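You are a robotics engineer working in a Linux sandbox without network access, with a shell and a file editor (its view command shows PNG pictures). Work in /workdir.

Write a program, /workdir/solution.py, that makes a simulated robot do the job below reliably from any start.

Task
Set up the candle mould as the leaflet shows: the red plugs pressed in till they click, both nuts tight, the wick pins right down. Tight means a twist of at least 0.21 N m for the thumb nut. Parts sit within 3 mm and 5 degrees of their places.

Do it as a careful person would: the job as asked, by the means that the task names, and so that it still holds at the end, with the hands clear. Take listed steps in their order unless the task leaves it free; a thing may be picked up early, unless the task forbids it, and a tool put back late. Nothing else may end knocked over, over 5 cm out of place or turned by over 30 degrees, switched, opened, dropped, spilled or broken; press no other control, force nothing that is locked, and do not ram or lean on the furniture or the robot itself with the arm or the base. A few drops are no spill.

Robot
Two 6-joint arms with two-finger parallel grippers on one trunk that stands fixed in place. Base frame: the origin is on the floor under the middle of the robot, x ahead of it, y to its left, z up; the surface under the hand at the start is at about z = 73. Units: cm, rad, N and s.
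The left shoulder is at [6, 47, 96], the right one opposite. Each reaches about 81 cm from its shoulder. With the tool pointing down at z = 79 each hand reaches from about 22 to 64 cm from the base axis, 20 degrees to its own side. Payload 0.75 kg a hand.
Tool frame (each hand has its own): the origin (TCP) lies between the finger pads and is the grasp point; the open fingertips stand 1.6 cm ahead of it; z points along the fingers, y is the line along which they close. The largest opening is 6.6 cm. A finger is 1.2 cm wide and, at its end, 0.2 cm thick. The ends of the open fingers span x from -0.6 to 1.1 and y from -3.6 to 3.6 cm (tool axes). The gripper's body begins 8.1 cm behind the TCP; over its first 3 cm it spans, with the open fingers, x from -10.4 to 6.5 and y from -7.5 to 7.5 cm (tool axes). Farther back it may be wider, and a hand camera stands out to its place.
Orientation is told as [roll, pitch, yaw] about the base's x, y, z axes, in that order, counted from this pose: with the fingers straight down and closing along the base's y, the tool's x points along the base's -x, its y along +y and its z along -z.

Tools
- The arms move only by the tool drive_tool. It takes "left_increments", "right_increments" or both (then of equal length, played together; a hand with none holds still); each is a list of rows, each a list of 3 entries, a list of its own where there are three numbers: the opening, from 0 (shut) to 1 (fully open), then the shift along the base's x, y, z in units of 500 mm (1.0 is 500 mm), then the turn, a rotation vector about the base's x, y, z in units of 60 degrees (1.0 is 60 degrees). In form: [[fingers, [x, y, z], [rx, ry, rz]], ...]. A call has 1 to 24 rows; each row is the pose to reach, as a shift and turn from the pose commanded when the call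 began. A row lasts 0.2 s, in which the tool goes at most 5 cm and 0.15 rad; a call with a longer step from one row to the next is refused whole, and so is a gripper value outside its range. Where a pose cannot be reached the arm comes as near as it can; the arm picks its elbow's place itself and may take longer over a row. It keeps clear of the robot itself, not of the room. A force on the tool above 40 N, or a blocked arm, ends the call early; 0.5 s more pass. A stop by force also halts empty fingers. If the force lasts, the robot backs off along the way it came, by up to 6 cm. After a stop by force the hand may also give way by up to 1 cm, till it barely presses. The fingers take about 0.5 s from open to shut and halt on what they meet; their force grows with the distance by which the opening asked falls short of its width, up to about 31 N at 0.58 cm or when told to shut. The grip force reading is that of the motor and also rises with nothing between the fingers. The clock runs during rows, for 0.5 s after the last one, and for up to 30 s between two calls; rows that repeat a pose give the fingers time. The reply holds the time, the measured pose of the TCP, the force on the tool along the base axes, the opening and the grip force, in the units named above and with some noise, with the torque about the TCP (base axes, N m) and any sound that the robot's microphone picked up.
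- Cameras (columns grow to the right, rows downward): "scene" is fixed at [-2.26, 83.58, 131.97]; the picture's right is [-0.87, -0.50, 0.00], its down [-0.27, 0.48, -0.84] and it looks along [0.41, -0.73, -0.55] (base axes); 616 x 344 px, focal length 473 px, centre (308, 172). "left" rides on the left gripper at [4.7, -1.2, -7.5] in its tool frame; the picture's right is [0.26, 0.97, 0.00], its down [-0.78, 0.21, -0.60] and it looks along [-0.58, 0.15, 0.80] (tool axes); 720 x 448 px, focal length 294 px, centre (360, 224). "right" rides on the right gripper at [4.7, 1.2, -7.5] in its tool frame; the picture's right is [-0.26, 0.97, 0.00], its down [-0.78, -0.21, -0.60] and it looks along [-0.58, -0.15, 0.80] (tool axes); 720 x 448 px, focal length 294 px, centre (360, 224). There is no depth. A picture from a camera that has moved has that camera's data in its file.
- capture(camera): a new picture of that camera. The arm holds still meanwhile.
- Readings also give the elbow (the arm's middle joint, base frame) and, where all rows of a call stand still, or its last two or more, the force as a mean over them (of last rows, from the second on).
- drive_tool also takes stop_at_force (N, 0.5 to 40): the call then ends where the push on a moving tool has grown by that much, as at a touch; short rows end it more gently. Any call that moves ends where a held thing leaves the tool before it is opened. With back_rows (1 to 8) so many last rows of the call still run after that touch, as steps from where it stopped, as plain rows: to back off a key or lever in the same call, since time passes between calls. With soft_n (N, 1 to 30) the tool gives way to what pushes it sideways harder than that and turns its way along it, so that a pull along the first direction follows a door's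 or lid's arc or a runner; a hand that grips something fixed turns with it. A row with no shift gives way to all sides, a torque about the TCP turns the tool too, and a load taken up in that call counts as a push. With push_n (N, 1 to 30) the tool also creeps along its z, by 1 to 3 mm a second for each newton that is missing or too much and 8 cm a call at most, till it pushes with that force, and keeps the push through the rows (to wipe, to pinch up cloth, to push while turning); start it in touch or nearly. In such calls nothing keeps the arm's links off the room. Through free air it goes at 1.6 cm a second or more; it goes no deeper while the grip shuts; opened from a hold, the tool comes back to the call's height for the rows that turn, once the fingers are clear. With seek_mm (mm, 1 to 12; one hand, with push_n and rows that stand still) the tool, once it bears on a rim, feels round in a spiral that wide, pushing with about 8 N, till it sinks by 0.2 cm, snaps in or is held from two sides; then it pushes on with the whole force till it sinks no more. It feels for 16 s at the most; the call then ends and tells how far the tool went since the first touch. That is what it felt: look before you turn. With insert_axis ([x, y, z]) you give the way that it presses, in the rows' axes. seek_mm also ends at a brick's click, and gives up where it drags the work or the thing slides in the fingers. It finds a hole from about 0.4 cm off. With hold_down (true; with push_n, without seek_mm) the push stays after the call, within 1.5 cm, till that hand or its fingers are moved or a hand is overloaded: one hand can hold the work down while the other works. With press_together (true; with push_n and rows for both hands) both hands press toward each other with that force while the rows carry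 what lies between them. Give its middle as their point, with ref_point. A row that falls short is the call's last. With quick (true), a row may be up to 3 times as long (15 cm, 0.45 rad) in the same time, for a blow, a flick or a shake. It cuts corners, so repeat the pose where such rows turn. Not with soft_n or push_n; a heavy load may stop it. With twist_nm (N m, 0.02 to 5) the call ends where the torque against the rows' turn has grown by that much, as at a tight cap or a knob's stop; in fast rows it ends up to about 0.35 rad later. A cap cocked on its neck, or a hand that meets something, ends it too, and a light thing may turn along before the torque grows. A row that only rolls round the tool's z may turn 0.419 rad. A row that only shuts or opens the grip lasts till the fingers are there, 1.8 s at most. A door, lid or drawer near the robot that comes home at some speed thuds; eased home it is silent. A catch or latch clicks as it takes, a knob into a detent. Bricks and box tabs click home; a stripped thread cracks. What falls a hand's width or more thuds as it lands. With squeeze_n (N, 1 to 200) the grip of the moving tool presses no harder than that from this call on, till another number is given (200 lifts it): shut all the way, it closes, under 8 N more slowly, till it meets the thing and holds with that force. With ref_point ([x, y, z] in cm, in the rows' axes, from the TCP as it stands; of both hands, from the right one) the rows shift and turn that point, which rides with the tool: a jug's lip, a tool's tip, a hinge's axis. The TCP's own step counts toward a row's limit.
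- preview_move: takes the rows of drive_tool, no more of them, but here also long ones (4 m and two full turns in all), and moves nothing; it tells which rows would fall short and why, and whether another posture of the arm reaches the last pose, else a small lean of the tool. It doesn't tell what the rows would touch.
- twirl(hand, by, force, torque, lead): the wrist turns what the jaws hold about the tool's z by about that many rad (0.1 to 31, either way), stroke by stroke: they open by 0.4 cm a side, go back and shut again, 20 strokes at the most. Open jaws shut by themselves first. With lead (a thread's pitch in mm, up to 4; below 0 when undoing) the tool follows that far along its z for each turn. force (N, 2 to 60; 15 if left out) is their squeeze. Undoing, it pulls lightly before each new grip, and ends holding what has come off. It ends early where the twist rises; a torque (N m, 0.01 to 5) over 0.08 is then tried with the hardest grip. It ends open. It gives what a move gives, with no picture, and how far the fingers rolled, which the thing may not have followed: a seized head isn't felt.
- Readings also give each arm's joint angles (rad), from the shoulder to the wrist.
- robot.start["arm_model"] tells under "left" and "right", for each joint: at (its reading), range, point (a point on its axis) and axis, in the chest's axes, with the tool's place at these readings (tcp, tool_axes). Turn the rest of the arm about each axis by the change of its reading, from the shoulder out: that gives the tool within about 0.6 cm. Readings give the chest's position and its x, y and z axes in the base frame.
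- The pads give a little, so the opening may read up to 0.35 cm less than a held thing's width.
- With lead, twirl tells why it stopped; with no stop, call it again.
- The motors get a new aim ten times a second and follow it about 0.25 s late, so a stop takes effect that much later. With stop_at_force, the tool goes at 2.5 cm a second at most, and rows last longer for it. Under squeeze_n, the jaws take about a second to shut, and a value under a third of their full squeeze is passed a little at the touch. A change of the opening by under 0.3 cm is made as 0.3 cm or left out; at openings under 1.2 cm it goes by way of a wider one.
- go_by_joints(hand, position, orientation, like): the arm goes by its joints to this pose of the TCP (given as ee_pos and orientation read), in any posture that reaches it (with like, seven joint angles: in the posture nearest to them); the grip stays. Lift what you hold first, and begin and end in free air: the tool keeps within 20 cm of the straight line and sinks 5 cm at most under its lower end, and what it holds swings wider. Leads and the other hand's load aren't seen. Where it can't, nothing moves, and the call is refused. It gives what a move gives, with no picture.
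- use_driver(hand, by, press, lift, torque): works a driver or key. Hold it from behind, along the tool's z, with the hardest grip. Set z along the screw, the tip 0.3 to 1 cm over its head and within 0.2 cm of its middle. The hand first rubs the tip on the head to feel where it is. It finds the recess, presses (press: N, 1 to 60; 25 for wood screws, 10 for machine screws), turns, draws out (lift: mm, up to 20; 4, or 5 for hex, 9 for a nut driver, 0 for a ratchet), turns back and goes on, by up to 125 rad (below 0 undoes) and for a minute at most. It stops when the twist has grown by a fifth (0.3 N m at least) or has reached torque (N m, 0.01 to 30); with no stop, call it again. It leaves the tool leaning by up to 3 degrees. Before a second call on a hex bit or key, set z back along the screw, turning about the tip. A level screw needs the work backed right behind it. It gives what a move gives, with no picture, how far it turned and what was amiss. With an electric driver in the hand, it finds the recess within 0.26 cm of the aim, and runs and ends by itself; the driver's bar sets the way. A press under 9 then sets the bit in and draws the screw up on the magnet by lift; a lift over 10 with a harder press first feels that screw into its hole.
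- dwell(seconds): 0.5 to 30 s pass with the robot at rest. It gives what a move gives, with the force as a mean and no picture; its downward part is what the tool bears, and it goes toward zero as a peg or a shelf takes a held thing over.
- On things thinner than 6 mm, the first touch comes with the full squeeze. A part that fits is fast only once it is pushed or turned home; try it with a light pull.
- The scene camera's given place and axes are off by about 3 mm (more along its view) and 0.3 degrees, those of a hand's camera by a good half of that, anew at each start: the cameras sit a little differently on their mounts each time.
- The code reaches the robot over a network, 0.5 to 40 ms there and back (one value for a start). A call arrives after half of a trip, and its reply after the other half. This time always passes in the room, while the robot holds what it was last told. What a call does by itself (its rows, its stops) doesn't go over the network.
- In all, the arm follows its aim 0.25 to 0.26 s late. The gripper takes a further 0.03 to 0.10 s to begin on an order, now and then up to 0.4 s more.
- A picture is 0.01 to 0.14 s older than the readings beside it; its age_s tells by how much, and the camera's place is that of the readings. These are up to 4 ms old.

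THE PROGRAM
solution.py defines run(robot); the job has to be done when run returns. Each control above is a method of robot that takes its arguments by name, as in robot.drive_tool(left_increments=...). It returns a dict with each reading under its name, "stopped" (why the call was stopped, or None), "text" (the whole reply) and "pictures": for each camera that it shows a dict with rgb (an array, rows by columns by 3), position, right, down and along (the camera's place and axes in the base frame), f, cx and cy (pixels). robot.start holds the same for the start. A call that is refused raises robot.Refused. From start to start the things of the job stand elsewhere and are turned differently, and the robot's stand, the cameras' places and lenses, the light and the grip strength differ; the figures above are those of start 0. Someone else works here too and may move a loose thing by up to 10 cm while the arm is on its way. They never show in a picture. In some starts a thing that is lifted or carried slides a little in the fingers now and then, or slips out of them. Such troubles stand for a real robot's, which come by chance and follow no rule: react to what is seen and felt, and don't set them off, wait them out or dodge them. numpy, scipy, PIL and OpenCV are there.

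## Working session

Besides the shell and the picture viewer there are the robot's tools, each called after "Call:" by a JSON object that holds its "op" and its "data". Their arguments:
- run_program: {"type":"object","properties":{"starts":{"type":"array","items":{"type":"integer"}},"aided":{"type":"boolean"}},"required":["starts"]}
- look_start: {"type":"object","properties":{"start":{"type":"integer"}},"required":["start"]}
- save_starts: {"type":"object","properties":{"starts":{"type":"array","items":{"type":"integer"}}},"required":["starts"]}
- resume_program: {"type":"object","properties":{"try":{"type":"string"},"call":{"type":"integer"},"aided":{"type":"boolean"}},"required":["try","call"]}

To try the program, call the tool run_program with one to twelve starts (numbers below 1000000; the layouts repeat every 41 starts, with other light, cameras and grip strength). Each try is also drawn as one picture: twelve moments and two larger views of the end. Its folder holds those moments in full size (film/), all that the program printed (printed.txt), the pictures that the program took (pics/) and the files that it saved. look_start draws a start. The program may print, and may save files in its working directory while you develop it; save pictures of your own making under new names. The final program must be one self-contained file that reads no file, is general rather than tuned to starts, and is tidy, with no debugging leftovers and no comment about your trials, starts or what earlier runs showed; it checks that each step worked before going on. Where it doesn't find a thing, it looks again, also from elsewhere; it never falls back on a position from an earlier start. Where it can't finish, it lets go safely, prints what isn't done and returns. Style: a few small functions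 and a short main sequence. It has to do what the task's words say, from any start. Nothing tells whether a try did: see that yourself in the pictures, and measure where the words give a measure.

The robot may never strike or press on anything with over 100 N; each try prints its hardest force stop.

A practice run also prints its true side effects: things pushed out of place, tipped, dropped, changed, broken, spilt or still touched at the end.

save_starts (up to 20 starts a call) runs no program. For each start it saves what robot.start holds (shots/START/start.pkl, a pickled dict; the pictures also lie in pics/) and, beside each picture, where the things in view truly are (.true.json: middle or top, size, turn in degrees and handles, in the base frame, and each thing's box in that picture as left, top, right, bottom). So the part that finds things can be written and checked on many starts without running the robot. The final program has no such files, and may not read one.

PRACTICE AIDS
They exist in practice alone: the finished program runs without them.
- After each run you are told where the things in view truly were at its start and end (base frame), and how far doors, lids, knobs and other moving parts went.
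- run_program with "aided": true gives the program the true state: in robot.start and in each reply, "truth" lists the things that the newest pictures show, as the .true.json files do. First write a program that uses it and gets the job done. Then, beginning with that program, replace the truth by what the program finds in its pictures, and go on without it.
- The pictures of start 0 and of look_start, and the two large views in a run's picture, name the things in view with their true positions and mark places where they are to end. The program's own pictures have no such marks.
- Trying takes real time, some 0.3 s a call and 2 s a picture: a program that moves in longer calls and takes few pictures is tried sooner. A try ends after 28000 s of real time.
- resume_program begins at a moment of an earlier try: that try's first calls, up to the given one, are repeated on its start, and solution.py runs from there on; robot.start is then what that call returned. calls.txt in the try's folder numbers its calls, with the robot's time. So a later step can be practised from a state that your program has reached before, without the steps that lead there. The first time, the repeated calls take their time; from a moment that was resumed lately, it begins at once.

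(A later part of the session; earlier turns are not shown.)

```bash
cd /workdir; wc -l src/*.py; cat src/a_geo.py
```

```text
  260 src/a_geo.py
  164 src/b_see.py
  323 src/c_arm.py
  349 src/d_bench.py
  242 src/e_plan.py
  470 src/f_job.py
 1808 total
"""Sets up the candle mould: plugs, tubes, pan, bar, nuts and pins, in the leaflet's order.

Lengths are in cm, angles in rad, and poses are 4 x 4 matrices. The work frame has its origin
on the table under the middle of the mould's base, y along the base and z up. Each arm
calibrates itself from what its camera sees of the base, and all parts are found and measured
by fitting their outlines to the pictures.
"""
from contextlib import suppress
from dataclasses import dataclass
from itertools import islice, product, takewhile

import cv2
import numpy as np
from numpy.linalg import inv, norm
from scipy.ndimage import gaussian_filter1d, maximum_filter
from scipy.spatial import ConvexHull
from scipy.spatial.transform import Rotation

DEG = np.pi / 180
UP = np.array([0.0, 0.0, 1.0])
TABLE_HEIGHT = 73.0
RANDOM = np.random.default_rng(0)


class Trouble(Exception):
    """A step could not be done."""


# ---------------------------------------------------------------- poses

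def pose(shift=(0, 0, 0), turn=(0, 0, 0)):
    T = np.eye(4)
    T[:3, :3] = cv2.Rodrigues(np.array(turn, float))[0]
    T[:3, 3] = shift
    return T


def about(axis, angle):
    return pose(turn=np.eye(3)[axis] * angle)


def nudge(x):
    return pose(x[:3], x[3:])


def swing(T):
    """The rotation vector of a pose."""
    return Rotation.from_matrix(T[:3, :3]).as_rotvec()


def offset(T):
    """The shift and the rotation vector of a pose: the inverse of nudge."""
    return np.r_[T[:3, 3], swing(T)]


def apply(T, points):
    return np.asarray(points) @ T[:3, :3].T + T[:3, 3]


def heading(T):
    return np.arctan2(T[1, 0], T[0, 0])


def bearing(T, point):
    """The heading from a pose's origin toward a point."""
    return np.arctan2(point[1] - T[1, 3], point[0] - T[0, 3])


def flat(x, y, z=0.0, yaw=0.0):
    return pose((x, y, z), UP * yaw)


def upright(T):
    return T[2, 2] > 0.9


def spread(*sigmas):
    return np.diag(np.square(np.concatenate([np.ravel(s) for s in sigmas])))


def carried(doubt, T):
    """A doubt about a pose, given in the axes of T, in the axes that T is given in."""
    R, lever = T[:3, :3], np.cross(np.eye(3), T[:3, 3])
    A = np.block([[R, lever @ R], [0 * R, R]])
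    return A @ doubt @ A.T


DOWN = np.diag([-1.0, 1.0, -1.0, 1.0])


def pointing(yaw, tilt):
    """The tool's attitude with the fingers leaning from straight down toward the heading yaw."""
    return about(2, yaw) @ about(1, -tilt) @ DOWN


# ---------------------------------------------------------------- shapes

ANY, DARK, BRIGHT = (0, 0, 0), (0.6, 0.6, 0.5), (-0.6, -0.6, -0.5)
RED, GREEN = (-0.4, 0.9, 0.3), (0.9, 0.1, 0.3)


def box(x, y, z):
    return np.array([(a, b, c) for a in x for b in y for c in z], float)


def drum(radius, z, y=0.0):
    a = np.arange(10) * np.pi / 5
    return np.array([(radius * np.cos(t), y + radius * np.sin(t), h) for t in a for h in z])


def faces(corners):
    """The planes that bound a convex solid, repeated to a fixed number."""
    planes = ConvexHull(corners).equations
    _, first = np.unique(planes.round(4), axis=0, return_index=True)
    return np.resize(planes[first], (16, 4))


def edge(points, along, outward, tone):
    """Rows of an outline: a point, its tangent, its outward direction and the tone inside."""
    return np.hstack(np.broadcast_arrays(points, along, outward, np.array(tone, float)))


def ring(radius, z, count, tone=ANY, y=0.0):
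    a = (np.arange(count) + 0.5) * 2 * np.pi / count
    out = np.stack([np.cos(a), np.sin(a), 0 * a], 1)
    return edge(out * radius + (0, y, z), np.cross(UP, out), out, tone)


def line(a, b, count, outward, tone=ANY):
    a, b = np.array(a, float), np.array(b, float)
    steps = (np.arange(count)[:, None] + 0.5) / count
    return edge(a + steps * (b - a), (b - a) / norm(b - a), outward, tone)


def oblong(x, y, z, count, tone=ANY):
    sides = [line((s * x, -y, z), (s * x, y, z), count, (s, 0, 0), tone) for s in (-1, 1)]
    ends = [line((-x, s * y, z), (x, s * y, z), 6, (0, s, 0), tone) for s in (-1, 1)]
    return np.vstack(sides + ends)


class Shape:
    """Convex solids, the sharp edges on them, and upright rods (y, radius, foot, top, tone)."""

    def __init__(self, solids, edges, rods=()):
        self.solids = solids
        self.faces = np.array([faces(s) for s in solids])
        self.edges = np.vstack(edges)
        self.rods = rods

    def outline(self, eye):
        rows = [self.edges]
        for y, radius, foot, top, tone in self.rods:
            toward = np.arctan2(eye[1] - y, eye[0])
            half = np.arccos(min(1.0, radius / np.hypot(eye[0], eye[1] - y)))
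            for a in (toward - half, toward + half):
                out = np.array([np.cos(a), np.sin(a), 0])
                at = out * radius + (0, y, 0)
                rows.append(line(at + UP * foot, at + UP * top, 3 + int(top - foot), out, tone))
        return np.vstack(rows)

    def placed(self, T):
        return self.faces @ inv(T)


HOLES = (-7.5, -2.5, 2.5, 7.5)
POSTS = (-11.8, 11.8)
POST_TOP, BLOCK_TOP, TUBE_LENGTH = 15.2, 5.5, 8.5

BASE = Shape(
    [box((-3.75, 3.75), (-13.5, 13.5), (0, 2))] + [drum(0.4, (2, POST_TOP), y) for y in POSTS],
    [oblong(3.75, 13.5, 2, 24)] + [ring(1.25, 2, 14, DARK, y) for y in HOLES],
    [(y, 0.4, 2.3, POST_TOP - 0.2, ANY) for y in POSTS])
PLUG = Shape(
    [drum(1.2, (0, 0.8)), drum(2, (0.8, 1.43)), drum(1.45, (1.43, 2.35))],
    [ring(2, 1.43, 32), ring(2, 0.8, 32), ring(1.27, 2.35, 20), ring(1.05, 0, 20)],
    [(0, 1.2, 0.2, 0.75, ANY), (0, 1.45, 1.5, 2.15, ANY)])
TUBE = Shape(
    [drum(1.75, (0, TUBE_LENGTH))],
    [ring(1.53, TUBE_LENGTH, 32, DARK), ring(1.75, TUBE_LENGTH, 32), ring(1.75, 0, 24)],
    [(0, 1.75, 0.3, TUBE_LENGTH - 0.3, ANY)])
PAN = Shape(
    [box((-2.6, 2.6), (-13.5, 13.5), (0, 0.33))]
    + [box((s * 2.45, s * 2.6), (-13.5, 13.5), (0, 1.4)) for s in (-1, 1)]
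    + [box((-2.6, 2.6), (y - 0.08, y + 0.08), (0, 1.4)) for y in (-13.42, -10.4, 10.4, 13.42)],
    [oblong(2.6, 13.5, 1.4, 24)] + [ring(1.35, 0.33, 14, ANY, y) for y in HOLES]
    + [ring(0.5, 0.33, 10, ANY, y) for y in POSTS])
BAR = Shape(
    [box((-1, 1), (-13.5, 13.5), (0, 1.2))],
    [oblong(1, 13.5, z, 24) for z in (0, 1.2)] + [ring(0.27, 1.2, 6, DARK, y) for y in HOLES]
    + [ring(0.48, 1.2, 10, ANY, y) for y in POSTS])
NUT = Shape(
    [drum(0.8, (0, 0.5)), drum(1.5, (0.5, 1.5))],
    [ring(1.475, z, 32) for z in (0.5, 1.5)] + [ring(0.41, 1.5, 14, DARK), ring(0.51, 0, 14, DARK), ring(0.79, 0, 14)],
    [(0, 1.475, 0.6, 1.4, ANY)])
PIN = Shape([drum(0.2, (0, 11.13)), drum(0.7, (11.13, 13))], [ring(0.6, 12.9, 12, GREEN), ring(0.7, 11.13, 12, GREEN)],
            [(0, 0.7, 11.3, 12.7, GREEN), (0, 0.2, 0.2, 10.9, ANY)])
BLOCK = Shape([box((-1.68, 1.68), (-6.9, 6.9), (0, BLOCK_TOP))],
              [oblong(1.68, 6.9, BLOCK_TOP, 12), oblong(1.68, 6.9, 0, 12, DARK)])
STAND = faces(box((-30, 18.2), (-100, 100), (0, 83)))[None]     # the robot's own, in its base frame
BOARD = np.array([(0, -21, 0.64), (0, 21, 0.64), (14.9, 21, 26.6), (14.9, -21, 26.6)])
LEAFLET = Shape([np.vstack([BOARD, box((0, 19), (-21, 21), (0,))])],
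                [line(a, b, 24, a + b - 2 * BOARD.mean(0)) for a, b in zip(BOARD, np.roll(BOARD, 1, 0))])

TIP = np.array([0.5, 0.0, 1.52])
FINGER = [np.vstack([box((-0.03, 1.02), (-0.06, 0.3), (1.52,)), box((-2.3, 1.8), (0.4, 2.4), (-4.5,))]),
          np.vstack([box((-2.3, 3.2), (0.4, 3.9), (-4.6, -6)), box((-2.7, 2.7), (0.4, 3.9), (-8.1,))])]
BODY = [box((-2.7, 3.0), (-7.5, 7.5), (-8.1, -11.5)), box((-3.5, 3.5), (-3.5, 3.5), (-11, -22)),
        box((-10.4, 0), (-2.3, 2.3), (-9.5, -14.5))]
FINGER_FACES = np.array([faces(corners) for corners in FINGER])
BODY_FACES = np.array([faces(corners) for corners in BODY])


def finger_poses(width):
    return [np.diag([1, s, 1, 1]) @ pose((0, width / 2, 0)) for s in (-1, 1)]


def hand_faces(width):
    return np.vstack([BODY_FACES] + [FINGER_FACES @ inv(T) for T in finger_poses(width)])


def fingertips(width):
    """The outline of the fingertips as the hand's own camera sees it."""
    edges = []
    for s, T in zip((-1, 1), finger_poses(width)):
        far, near, back, outer, heel = apply(T, [(-0.02, -0.06, 1.51), (1, -0.06, 1.5), (-0.73, 0.13, -0.5),
                                                 (0.91, 0.31, 1.5), (1.3, 1.05, -0.35)])
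        edges += [line(far, near, 8, (0, -s, 1), DARK), line(far, back, 8, (-1, -s, 0), DARK),
                  line(outer, heel, 8, (1, s, 1), DARK)]
    return Shape(BODY, edges)


def skin(solids, spacing):
    """Points all over the surfaces of these solids."""
    points = []
    for corners in solids:
        for a, b, c in corners[ConvexHull(corners).simplices]:
            n = int(max(norm(a - b), norm(b - c), norm(c - a)) / spacing * 1.5) + 1
            points += [a + (i * (b - a) + j * (c - a)) / n for i in range(n + 1) for j in range(n + 1 - i)]
    points = np.vstack([*solids, points])
    return points[np.unique(np.rint(points / spacing), axis=0, return_index=True)[1]]


def distances(points, solids):
    """For each solid, how far the nearest of the points stays outside it."""
    centre = (points.min(0) + points.max(0)) / 2
    gaps = (solids @ np.r_[centre, 1]).max(1) - norm(points - centre, axis=1).max()
    near = solids[gaps < 3].astype(np.float32)
    gaps[gaps < 3] = (near[..., :3] @ points.T.astype(np.float32) + near[..., 3:]).max(1).min(1)
    return gaps


def hidden(points, eye, solids, margin):
    """Which points lie behind or within one of the solids, grown by the margin."""
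    at = solids[..., :3] @ points.T + solids[..., 3:] - margin
    rate = solids[..., :3] @ (eye - points).T
    with np.errstate(divide="ignore", invalid="ignore"):
        crossing = -at / rate
    enter = np.where(rate < 0, crossing, 0).max(1)
    leave = np.where(rate >= 0, crossing, 1).min(1)
    return (np.maximum(enter, 0) < np.minimum(leave, 1)).any(0)
```

```bash
cd /workdir; cat src/b_see.py
```

```text
# ---------------------------------------------------------------- seeing

class View:
    """A picture, the pose of its camera, the solids of the hand that stand in its way, and the arm's joint angles."""

    def __init__(self, picture, camera, screens, joints=None):
        self.rgb = picture["rgb"]
        self.image = cv2.GaussianBlur(self.rgb.astype(np.float32) / 255, (0, 0), 0.7)
        self.focal = picture["f"]
        self.centre = np.array([picture["cx"], picture["cy"]]) - 0.5
        self.camera = camera
        self.screens = screens
        self.joints = joints

    def project(self, points):
        local = apply(inv(self.camera), points)
        return local[..., :2] / np.maximum(local[..., 2:], 1e-3) * self.focal + self.centre

    def sample(self, pixels):
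        return cv2.remap(self.image, pixels.astype(np.float32), None, cv2.INTER_LINEAR,
                         borderMode=cv2.BORDER_REPLICATE)

    def shows(self, points, solids=()):
        """Which points are within the picture and clear of the robot and of these solids."""
        pixels = self.project(points)
        seen = ((pixels > 4) & (pixels < np.array(self.rgb.shape[1::-1]) - 5)).all(1)
        screens = np.vstack([self.screens @ inv(self.camera), *solids])
        seen[seen] = ~hidden(points[seen], self.camera[:3, 3], screens, 0.1)
        return seen


def probe(view, shape, T, solids, reach):
    """For each visible point of an outline: how its image moves across the edge with the pose,
    and how strong an edge the picture has at each half pixel within reach of it."""
    eye = apply(inv(T), view.camera[:3, 3])
    rows = shape.outline(eye)
    rows = rows[~hidden(rows[:, :3], eye, shape.faces, -0.03)]
    rows = rows[view.shows(apply(T, rows[:, :3]), solids)]
    steps = np.arange(-2 * reach - 1, 2 * reach + 2) / 2
    if not len(rows):
        return np.zeros((0, 6)), np.zeros((0, len(steps) - 2))
    points, along, outward, tone = np.split(rows, 4, axis=1)
    pixels = view.project(apply(T, points))
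    moves = np.stack([view.project(apply(T, points + 1e-4 * e)) - pixels for e in np.eye(3)], 2) / 1e-4
    tangent = np.einsum("nij,nj->ni", moves, along)
    tangent /= norm(tangent, axis=1, keepdims=True) + 1e-9
    normal = tangent[:, ::-1] * (1, -1)
    slope = np.einsum("ni,nij->nj", normal, moves)
    sign = np.sign((slope * outward).sum(1, keepdims=True))
    normal, slope = normal * sign, slope * sign
    across = pixels[:, None] + normal[:, None] * steps[:, None]
    colours = sum(view.sample(across + s * tangent[:, None]) for s in (-1, 0, 1)) / 3
    change = colours[:, 2:] - colours[:, :-2]
    strength = np.where(tone.any(1, keepdims=True), np.einsum("nkc,nc->nk", change, tone), norm(change, axis=2))
    return np.hstack([slope, np.cross(points, slope)]), np.maximum(strength, 0)


def probe_all(views, *rest):
    return [np.vstack(block) for block in zip(*(probe(view, *rest) for view in views))]


def nearest_edges(strength, reach):
    """The distance in pixels to the likeliest edge of each profile, and how far to trust it."""
    left, mid, right = strength[:, :-2], strength[:, 1:-1], strength[:, 2:]
    steps = (np.arange(mid.shape[1]) - mid.shape[1] // 2) / 2
    peaks = mid * ((mid >= right) & (mid > left))
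    best = np.argmax(np.sqrt(peaks) * np.exp(-0.7 * (steps / reach) ** 2), 1)
    a, b, c, peak = (v[np.arange(len(best)), best] for v in (left, mid, right, peaks))
    return steps[best] + 0.25 * np.clip((a - c) / (a - 2 * b + c - 1e-9), -2, 2), np.minimum(peak / 0.035, 1) ** 2


def search(views, shape, T, doubt, solids):
    """Narrows a wide doubt about a pose by trying random poses against the pictures' edges."""
    x, scatter = np.zeros(6), doubt
    for _ in range(6):
        slopes, _ = probe_all(views, shape, T @ nudge(x), solids, 1)
        width = np.sqrt(((slopes @ scatter) * slopes).sum(1).mean()) if len(slopes) else 0
        if width < 1.2:
            break
        reach = int(min(3 * width + 2, 60))
        slopes, strength = probe_all(views, shape, T @ nudge(x), solids, reach)
        strength = gaussian_filter1d(strength / (strength + 0.04), width / 3, axis=1)
        tries = RANDOM.multivariate_normal(np.zeros(6), scatter, 2500, check_valid="ignore")
        tries[0] = 0
        cells = np.clip(np.rint(2 * (tries @ slopes.T + reach)), 0, 4 * reach).astype(int)
        score = strength[np.arange(len(slopes)), cells].mean(1)
        score -= 0.002 * (((x + tries) @ inv(doubt)) * (x + tries)).sum(1)
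        elite = tries[np.argsort(-score)[:40]]
        x = x + elite[0]
        scatter = 0.7 * (elite - elite[0]).T @ (elite - elite[0]) / len(elite)
    return x


@dataclass
class Fit:
    pose: np.ndarray
    match: float            # the share of the visible outline that lies on edges of the pictures
    count: int              # how many points of the outline are visible
    weight: np.ndarray      # what the pictures alone tell about the pose: normal matrix ...
    pull: np.ndarray        # ... and right-hand side


def fit(views, shape, T, doubt, solids=()):
    """The pose near T (doubt: its covariance, in its own axes) at which the outline fits the views."""
    x = search(views, shape, T, doubt, solids)
    for reach in (4, 3, 2, 2):
        slopes, strength = probe_all(views, shape, T @ nudge(x), solids, reach)
        gaps, trust = nearest_edges(strength, reach)
        step = np.zeros(6)
        for _ in range(4):
            weights = trust / (1 + ((gaps - slopes @ step) / (0.3 * reach)) ** 2)
            weight, pull = slopes.T @ (slopes * weights[:, None]), slopes.T @ (weights * gaps)
            step = np.linalg.solve(weight + inv(doubt), pull - inv(doubt) @ x)
        x = x + step
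    match = (np.sqrt(trust) * (abs(gaps - slopes @ step) < 1)).sum() / max(len(gaps), 1)
    return Fit(T @ nudge(x), match, len(gaps), weight, pull - weight @ step)


CELL = 0.15


def edge_map(views, corner, size, z):
    """The edges of the views laid onto the plane at height z, as doubled directions, and averaged."""
    x, y = np.meshgrid(*(corner[k] + CELL * np.arange(int(size[k] / CELL)) for k in (0, 1)), indexing="ij")
    points = np.stack([x, y, np.full_like(x, z)], -1)
    total, cover = np.zeros(x.shape + (2,), np.float32), np.full(x.shape, 0.5, np.float32)
    for view in views:
        rough = points[::6, ::6]
        seen = view.shows(rough.reshape(-1, 3)).reshape(rough.shape[:2]).astype(np.uint8)
        if not seen.any():
            continue
        seen = cv2.resize(cv2.erode(seen, None), None, fx=6, fy=6, interpolation=cv2.INTER_NEAREST)
        seen = seen[:len(x), :x.shape[1]]
        image = view.sample(view.project(points))
        gx, gy = cv2.Sobel(image, -1, 0, 1), cv2.Sobel(image, -1, 1, 0)
        doubled = np.dstack([(gx * gx - gy * gy).sum(2), 2 * (gx * gy).sum(2)])
        total += doubled * (seen / (np.hypot(*doubled.transpose(2, 0, 1)) + 0.15))[..., None]
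        cover += seen
    return total / cover[..., None]


def candidates(views, shape, attitudes, z, area, count, blur=1.0):
    """The poses, each one of these attitudes shifted within the area, whose edges near height z best match the views."""
    edges = cv2.GaussianBlur(edge_map(views, *area, z), (0, 0), blur)
    best, choice = np.zeros(edges.shape[:2]), np.zeros(edges.shape[:2], int)
    for index, T in enumerate(attitudes):
        rows = shape.outline(apply(inv(T), (1, 0, 100)))
        rows = rows[abs(apply(T, rows[:, :3])[:, 2] - z) < 1.15]
        cells = np.rint(apply(T, rows[:, :3])[:, :2] / CELL).astype(int)
        half = abs(cells).max()
        u, v, _ = T[:3, :3] @ rows[:, 3:6].T
        stencil = np.zeros((2, 2 * half + 1, 2 * half + 1), np.float32)
        np.add.at(stencil, (slice(None), *(cells + half).T), np.array([v * v - u * u, -2 * u * v]) / (u @ u + v @ v))
        score = sum(cv2.filter2D(edges[..., k], -1, stencil[k], borderType=cv2.BORDER_CONSTANT) for k in (0, 1))
        choice[score > best], best = index, np.maximum(score, best)
    peaks = sorted(zip(*np.nonzero((best == maximum_filter(best, 15)) & (best > 0.02))), key=lambda p: -best[p])
    return [flat(*(area[0] + CELL * np.array(p))) @ attitudes[choice[p]] for p in peaks[:count]]


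def headings(first, last, step, T=np.eye(4)):
    """A pose turned about the vertical by each of these angles, given in degrees."""
    return [about(2, angle * DEG) @ T for angle in range(first, last, step)]
```

```bash
cd /workdir; cat src/c_arm.py
```

```text
# ---------------------------------------------------------------- arms

UPPER_ARM = np.array([5.955, 0.0, 30.0])
FOREARM, HAND = 30.0, 19.98
LIMITS = np.array([(-3, 3), (-1.75, 1.2), (0.36, 3), (-3, 3), (0.18, 2.16), (-3, 3)])
RESERVE = np.array([0.1, 0.07, 0.2, 0.1, 0.08, 0.1])       # what a plan leaves of them


def links(q):
    """The poses of the elbow, the wrist and the tool, from the shoulder."""
    elbow = about(2, q[0]) @ about(1, q[1]) @ pose(UPPER_ARM, (0, q[2], 0))
    wrist = elbow @ pose(UP * FOREARM, UP * q[3]) @ about(1, q[4])
    return elbow, wrist, wrist @ pose(UP * HAND, UP * q[5])


def joints_for(tool):
    """The joint angles for a tool pose given from the shoulder; the elbow straightens if it is too far."""
    wrist = tool[:3, 3] - HAND * tool[:3, 2]
    upper, kink = norm(UPPER_ARM), np.arctan2(UPPER_ARM[0], UPPER_ARM[2])
    bend = np.arccos(np.clip((wrist @ wrist - upper ** 2 - FOREARM ** 2) / (2 * upper * FOREARM), -1, 1))
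    waist = np.arctan2(wrist[1], wrist[0])
    lean = np.arctan2(np.hypot(*wrist[:2]), wrist[2]) - np.arctan2(FOREARM * np.sin(bend), upper + FOREARM * np.cos(bend))
    M = (about(2, waist) @ about(1, lean + bend)).T @ tool
    return np.array([waist, lean - kink, bend + kink, np.arctan2(M[1, 2], M[0, 2]),
                     np.arccos(np.clip(M[2, 2], -1, 1)), np.arctan2(M[2, 1], -M[2, 0])])


FINGER_SKIN = np.vstack([skin(FINGER[:1], 0.55), skin(FINGER[1:], 0.9)])
BODY_SKIN = skin(BODY + [box((2, 6.5), (-2.1, 2.1), (-7.3, -9.5))], 1.3)
FOREARM_BOX = box((-3, 3), (-3, 3), (-3, FOREARM + 3))
FOREARM_FACES, FOREARM_SKIN = faces(FOREARM_BOX)[None], skin([FOREARM_BOX], 3)
FULL_WIDTH = 6.6
BACK = pose((0, 0, -5))
HAND_SKIN = np.vstack([BODY_SKIN[::3]] + [apply(T, FINGER_SKIN[::3]) for T in finger_poses(FULL_WIDTH)])
STIFFNESS = np.array([90, 210, 280, 50, 85, 35])    # N m / rad
SLACK = np.array([0.010, 0.0, 0.012, 0.008, 0.010, 0.008])     # a joint's move that surely breaks its friction


def allowed(q, reserve=0):
    """Whether the joints are within their limits and the hand is clear of the robot's stand."""
    if (q < LIMITS[:, 0] + reserve * RESERVE).any() or (q > LIMITS[:, 1] - reserve * RESERVE).any():
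        return False
    x, _, z = apply(links(q)[2], HAND_SKIN).T - 0.5 * reserve
    return not ((x < 12) & (z < -13)).any()


def jacobian(q, point):
    """How a point of the tool moves, and how the tool turns, with each joint."""
    here = links(q)[2] @ pose(point)
    moved = [links(q + 1e-5 * e)[2] @ pose(point) for e in np.eye(6)]
    return np.transpose([np.r_[(T - here)[:3, 3], swing(T @ inv(here))] for T in moved]) / 1e-5


def lag(q, way):
    """How far each joint stays behind its aim when it comes from this side: by weight and by friction."""
    lever = jacobian(q, (0, 0, -10))[2]
    weight = lever * (0, 0.5, 0.3, 1.1, 0.5, 0) + (0, 4.2, 0, 0, 0, 0)
    friction = np.array([4.5, 0.24 * abs(lever[1]), 7, 2, 2.5, 4])
    return (weight + friction * way) / 1000


def read_pose(reply, side):
    roll, pitch, yaw = reply[side + "_orientation"]
    return pose(reply[side + "_ee_pos"], UP * yaw) @ about(1, pitch) @ about(0, roll) @ DOWN


def camera_pose(picture):
    u, _, vt = np.linalg.svd(np.transpose([picture["right"], picture["down"], picture["along"]]))
    T = pose(picture["position"])
    T[:3, :3] = u @ vt
    return T


class Geometry:
    """Where an arm's tool truly is, in the work frame, for the joint angles that it reads.

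    The unknown errors are the joints' zeros, the pose of the shoulder and that of the tool."""
    PRIOR = spread([2.2 * DEG] * 6, [4, 4, 0.6], [0.3 * DEG, 0.3 * DEG, 5 * DEG], [0.3] * 3, [0.3 * DEG] * 3)
    JITTER = spread([0.03] * 3, [0.07 * DEG] * 3)

    def __init__(self, shoulder):
        self.shoulder = shoulder
        self.errors = np.zeros(18)
        self.doubt = self.PRIOR
        self.sightings = []

    def root(self):
        return self.shoulder @ nudge(self.errors[6:12])

    def tool(self, q, errors=None):
        e = self.errors if errors is None else errors
        return self.shoulder @ nudge(e[6:12]) @ links(q + e[:6])[2] @ nudge(e[12:])

    def joints(self, tool, reserve=0):
        """The readings that put the tool there, or None where the arm doesn't reach."""
        q = joints_for(inv(self.root()) @ tool @ inv(nudge(self.errors[12:]))) - self.errors[:6]
        return q if allowed(q, reserve) else None

    def sensitivity(self, q):
        """How the errors move the tool, as shifts and turns about the work frame's origin."""
        back = inv(self.tool(q))
        return np.transpose([offset(self.tool(q, self.errors + 1e-3 * e) @ back) / 1e-3 for e in np.eye(18)])

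    def learn(self, q, seen, found):
        """Takes in a fit of the base, by which the tool stood at the pose seen for these readings."""
        damp = inv(np.eye(6) + found.weight @ self.JITTER)
        self.sightings.append((q, seen, self.sensitivity(q), damp @ found.weight, damp @ found.pull))
        self.solve()

    def solve(self):
        for _ in range(3):
            normal, rest = inv(self.PRIOR), -inv(self.PRIOR) @ self.errors
            for q, seen, slopes, weight, pull in self.sightings:
                miss = offset(self.tool(q) @ inv(seen))
                trust = 1 / (1 + miss @ weight @ miss / 40)
                normal = normal + trust * slopes.T @ weight @ slopes
                rest = rest - trust * slopes.T @ (weight @ miss + pull)
            self.doubt = inv(normal)
            self.errors = self.errors + self.doubt @ rest


class Stopped(Trouble):
    """The robot ended a move early."""


class Arm:
    """One arm with its camera. Its joints are soft and stick, so each is aimed past where it is to go."""

    def __init__(self, robot, side):
        start = robot.start
        self.robot, self.side = robot, side
        self.mount = pose(np.round(np.add(start["chest position"], start["arm_model"][side]["point"][1]), 1))
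        self.sign = np.sign(self.mount[1, 3])
        self.rest = joints_for(pose((23, -4 * self.sign, 8)) @ pointing(-0.2 * self.sign, 0))
        self.geometry = Geometry(pose(-UP * TABLE_HEIGHT) @ self.mount)
        self.lens = inv(read_pose(start, side)) @ camera_pose(start["pictures"][side])
        self.way = np.zeros(6)          # the side from which each joint came last
        self.trim = np.zeros(6)         # what its aim needs here beyond the usual lag
        self.opening = FULL_WIDTH
        self.held, self.hold, self.grip = None, None, None
        self.heard = ""
        self.read(start)
        self.goal, self.aim = self.q, self.q + lag(self.q, 0)

    def read(self, reply):
        self.reply = reply
        self.q = joints_for(inv(self.mount) @ read_pose(reply, self.side))
        self.width = reply[self.side + "_grip_width"]
        self.heard += reply.get("text", "").partition("heard:")[2].split("\n")[0]

    def tool(self):
        return self.geometry.tool(self.q)

    def restart(self):
        """Gives the arm an absolute aim where it stands, so that all later shifts count from a known pose."""
        T = self.mount @ links(self.q + lag(self.q, 0))[2]
        M = T @ DOWN
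        angles = np.round([np.arctan2(M[2, 1], M[2, 2]), -np.arcsin(M[2, 0]), heading(M)], 3).tolist()
        told = {self.side + "_ee_pos": T[:3, 3].round(2).tolist(), self.side + "_orientation": angles}
        try:
            self.read(self.robot.go_by_joints(hand=self.side, position=told[self.side + "_ee_pos"], orientation=angles,
                                              like=self.reply[self.side + "_joint angles"]))
            self.goal, self.aim = self.q, joints_for(inv(self.mount) @ read_pose(told, self.side))
        except self.robot.Refused:
            self.goal = self.aim = self.q

    def send(self, aims, **options):
        """Plays these joint aims, one a row."""
        rows = [self.aim]
        for aim in aims:
            step = offset(inv(links(rows[-1])[2]) @ links(aim)[2])
            count = int(max(norm(step[:3]) / 4.5, norm(step[3:]) / 0.14)) + 1
            rows += list(np.linspace(rows[-1], aim, count + 1)[1:])
        for first in range(1, len(rows), 22):
            start, increments = links(self.aim)[2], []
            for self.aim in rows[first:first + 22]:
                T = links(self.aim)[2]
                increments.append([self.opening / FULL_WIDTH, ((T - start)[:3, 3] / 50).tolist(),
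                                   (swing(T @ inv(start)) / (60 * DEG)).tolist()])
            self.read(self.robot.drive_tool(**{self.side + "_increments": increments}, **options))
            if self.reply["stopped"] or "out of reach" in self.reply["text"]:
                print("    STOP", [l for l in self.reply["text"].split("\n") if not l.startswith(("left_", "right_", "time", "chest"))])  #D
                why = self.reply["stopped"] or f"out of the {self.side} arm's reach"
                self.restart()
                raise Stopped(why)

    def follow(self, path, pace=3.5, **options):
        """Goes through these joint angles at up to pace cm a row, easing in and out."""
        path = np.array([self.goal, *path])
        steps = np.diff(path, axis=0)
        marks = np.r_[0, np.cumsum(np.maximum(norm(steps[:, :3], axis=1) * 45, norm(steps[:, 3:], axis=1) * 28) + 1e-6)]
        count = int(marks[-1] / pace) + 2
        speeds = np.minimum(np.minimum(np.arange(count) + 1, count - np.arange(count) - 0.3), 2)
        aims = []
        for mark in marks[-1] * np.cumsum(speeds) / speeds.sum():
            leg = steps[min(np.searchsorted(marks, mark), len(steps)) - 1]
            self.way = np.where(abs(leg) > 0.001, np.sign(leg), self.way * 0.5)
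            self.goal = np.array([np.interp(mark, marks, joint) for joint in path.T])
            aims.append(self.goal + lag(self.goal, self.way) + self.trim)
        self.send(aims + aims[-1:], **options)

    def glide(self, *poses, pace=1.5, **options):
        """Takes the tool along straight lines through these poses."""
        legs = [self.line(a, b) for a, b in zip([self.geometry.tool(self.goal), *poses], poses)]
        if None in legs:
            raise Trouble(f"out of the {self.side} arm's reach")
        self.follow(sum(legs, []), pace, **options)

    def back_off(self):
        """Draws the fingers back along themselves, or else upward, if the arm can."""
        T = self.tool()
        path = self.line(T, T @ BACK) or self.line(T, pose(UP * 4) @ T)
        if path:
            self.follow(path, 1.5)

    def settle(self, T, points, tolerance):
        """Comes down onto a pose, and again with a better aim, till these points of the tool are in place."""
        self.glide(pose(UP * 0.7) @ T)
        above, goal = self.goal, self.geometry.joints(T)
        if goal is None:
            raise Trouble(f"out of the {self.side} arm's reach")
        run_up = goal + np.where(above < goal, -1, 1) * np.maximum(abs(above - goal), SLACK)
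        log = []  #D
        for attempt in range(1, 10):
            self.follow([run_up, goal], 0.3)
            miss = norm((apply(self.tool(), points) - apply(T, points)) * (1, 1, 0.5), axis=1).max()
            log.append(round(float(miss) * 10, 1))  #D
            if miss > 1:
                raise Trouble(f"something is in the {self.side} hand's way")
            if miss < tolerance * (0.9 + 0.1 * attempt) or attempt == 9:
                break
            self.trim += (self.goal - self.q) / (attempt + 0.4)
        print("       settle", log)  #D

    def press(self, point, force):
        """Stays where it was sent, but bears down at a point of the tool with this force."""
        load = -force * jacobian(self.goal, point)[2] / 100 / STIFFNESS
        aim = self.goal + lag(self.goal, self.way) + self.trim + load
        self.send(list(np.linspace(self.aim, aim, 3 + int(force / 5))[1:]) + [aim])

    def open(self, width):
        self.opening = min(width, FULL_WIDTH)
        self.send([self.aim])

    def close(self, force):
        self.opening = 0
        self.send([self.aim], squeeze_n=force)

    def grips(self, hold):
        """Whether the shut fingers have something between them that is wide enough for this hold."""
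        return self.opening == 0 and self.width > hold.grip.span - 1.7

    def look(self):
        picture = self.robot.capture(camera=self.side)["pictures"][self.side]
        return View(picture, self.tool() @ self.lens, hand_faces(self.width) @ self.lens, self.q)

    def align_lens(self):
        """Sets the camera's place on the hand right, by where it sees the fingertips."""
        view = self.look()
        view.camera, view.screens = self.lens, view.screens[:0]
        tips = fit([view], fingertips(self.width), np.eye(4), spread([0.2, 0.2, 0.25], [0.05 * DEG] * 3))
        print(self.side, "tips", offset(tips.pose)[:3].round(2), round(tips.match, 2))  #D
        self.lens = inv(tips.pose) @ self.lens

    def solids(self):
        """The hand and the forearm where they stand."""
        forearm = self.geometry.root() @ links(self.q + self.geometry.errors[:6])[0]
        return np.vstack([hand_faces(self.width) @ inv(self.tool()), FOREARM_FACES @ inv(forearm)])

    def gaps(self, q, solids, width=None, load=True):
        """How far the arm at these angles, with what it holds, stays from each solid."""
        tool = self.geometry.tool(q)
        forearm = self.geometry.root() @ links(q + self.geometry.errors[:6])[0]
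        fingers = np.vstack([apply(tool @ T, FINGER_SKIN) for T in finger_poses(self.width if width is None else width)])
        gaps = [distances(fingers, solids), distances(apply(tool, BODY_SKIN), solids) - 0.3,
                distances(apply(forearm, FOREARM_SKIN), solids) - 2]
        if self.held and load:
            gaps.append(distances(apply(tool @ self.grip, self.held.kind.skin), solids))
        return np.min(gaps, 0)

    def line(self, start, end):
        """Joint angles that take the tool straight from one pose to another, or None."""
        move = offset(inv(start) @ end)
        count = int(max(norm(move[:3]) / 1.5, norm(move[3:]) / 0.08)) + 1
        path = [self.geometry.joints(start @ nudge(move * k / count)) for k in range(1, count + 1)]
        return None if any(q is None for q in path) else path

    def raised(self, T, height):
        """The tool's pose lifted to this height, and drawn toward the shoulder as far as that needs."""
        back = (self.geometry.root() - T)[:3, 3] * (1, 1, 0)
        vias = (pose(UP * max(0, height - T[2, 3]) + back * share) @ T for share in np.arange(0, 0.4, 0.03))
        return next((via for via in vias if self.geometry.joints(via, 0.7) is not None), T)

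    def climb(self, q, height, solids):
        """A clear way from these joint angles up to a height, or None. The shoulder lifts what a line can't reach."""
        T, floor = self.geometry.tool(q), min(self.gaps(q, solids).min() - 0.25, 0.8)
        if height <= T[2, 3]:
            return [q]
        for first in (T, T @ BACK):
            path = self.line(T, first)
            if path:
                path += self.line(first, self.raised(first, height)) or []
                while self.geometry.tool(path[-1])[2, 3] < height - 1 and allowed(path[-1]):
                    path.append(path[-1] - (0, 0.04, 0, 0, 0, 0))
                if all(self.gaps(each, solids).min() > floor for each in path):
                    return path
        return None

    def route(self, goal, solids, lowest):
        """The lowest way to these joint angles that keeps well clear: up, across and down. Or None."""
        best, best_gap = None, 0.3
        for height in np.arange(lowest, 40, 4):
            up, down = self.climb(self.q, height, solids), self.climb(goal, height, solids)
            if up and down:
                level = np.linspace(up[-1], down[-1], int(norm(down[-1] - up[-1]) / 0.04) + 2)
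                gap = min(self.gaps(q, solids).min() if allowed(q) else 0 for q in level)
                if gap > best_gap:
                    best, best_gap = up + down[::-1] + [goal], gap
                if gap > 1.6:
                    break
        return best
```

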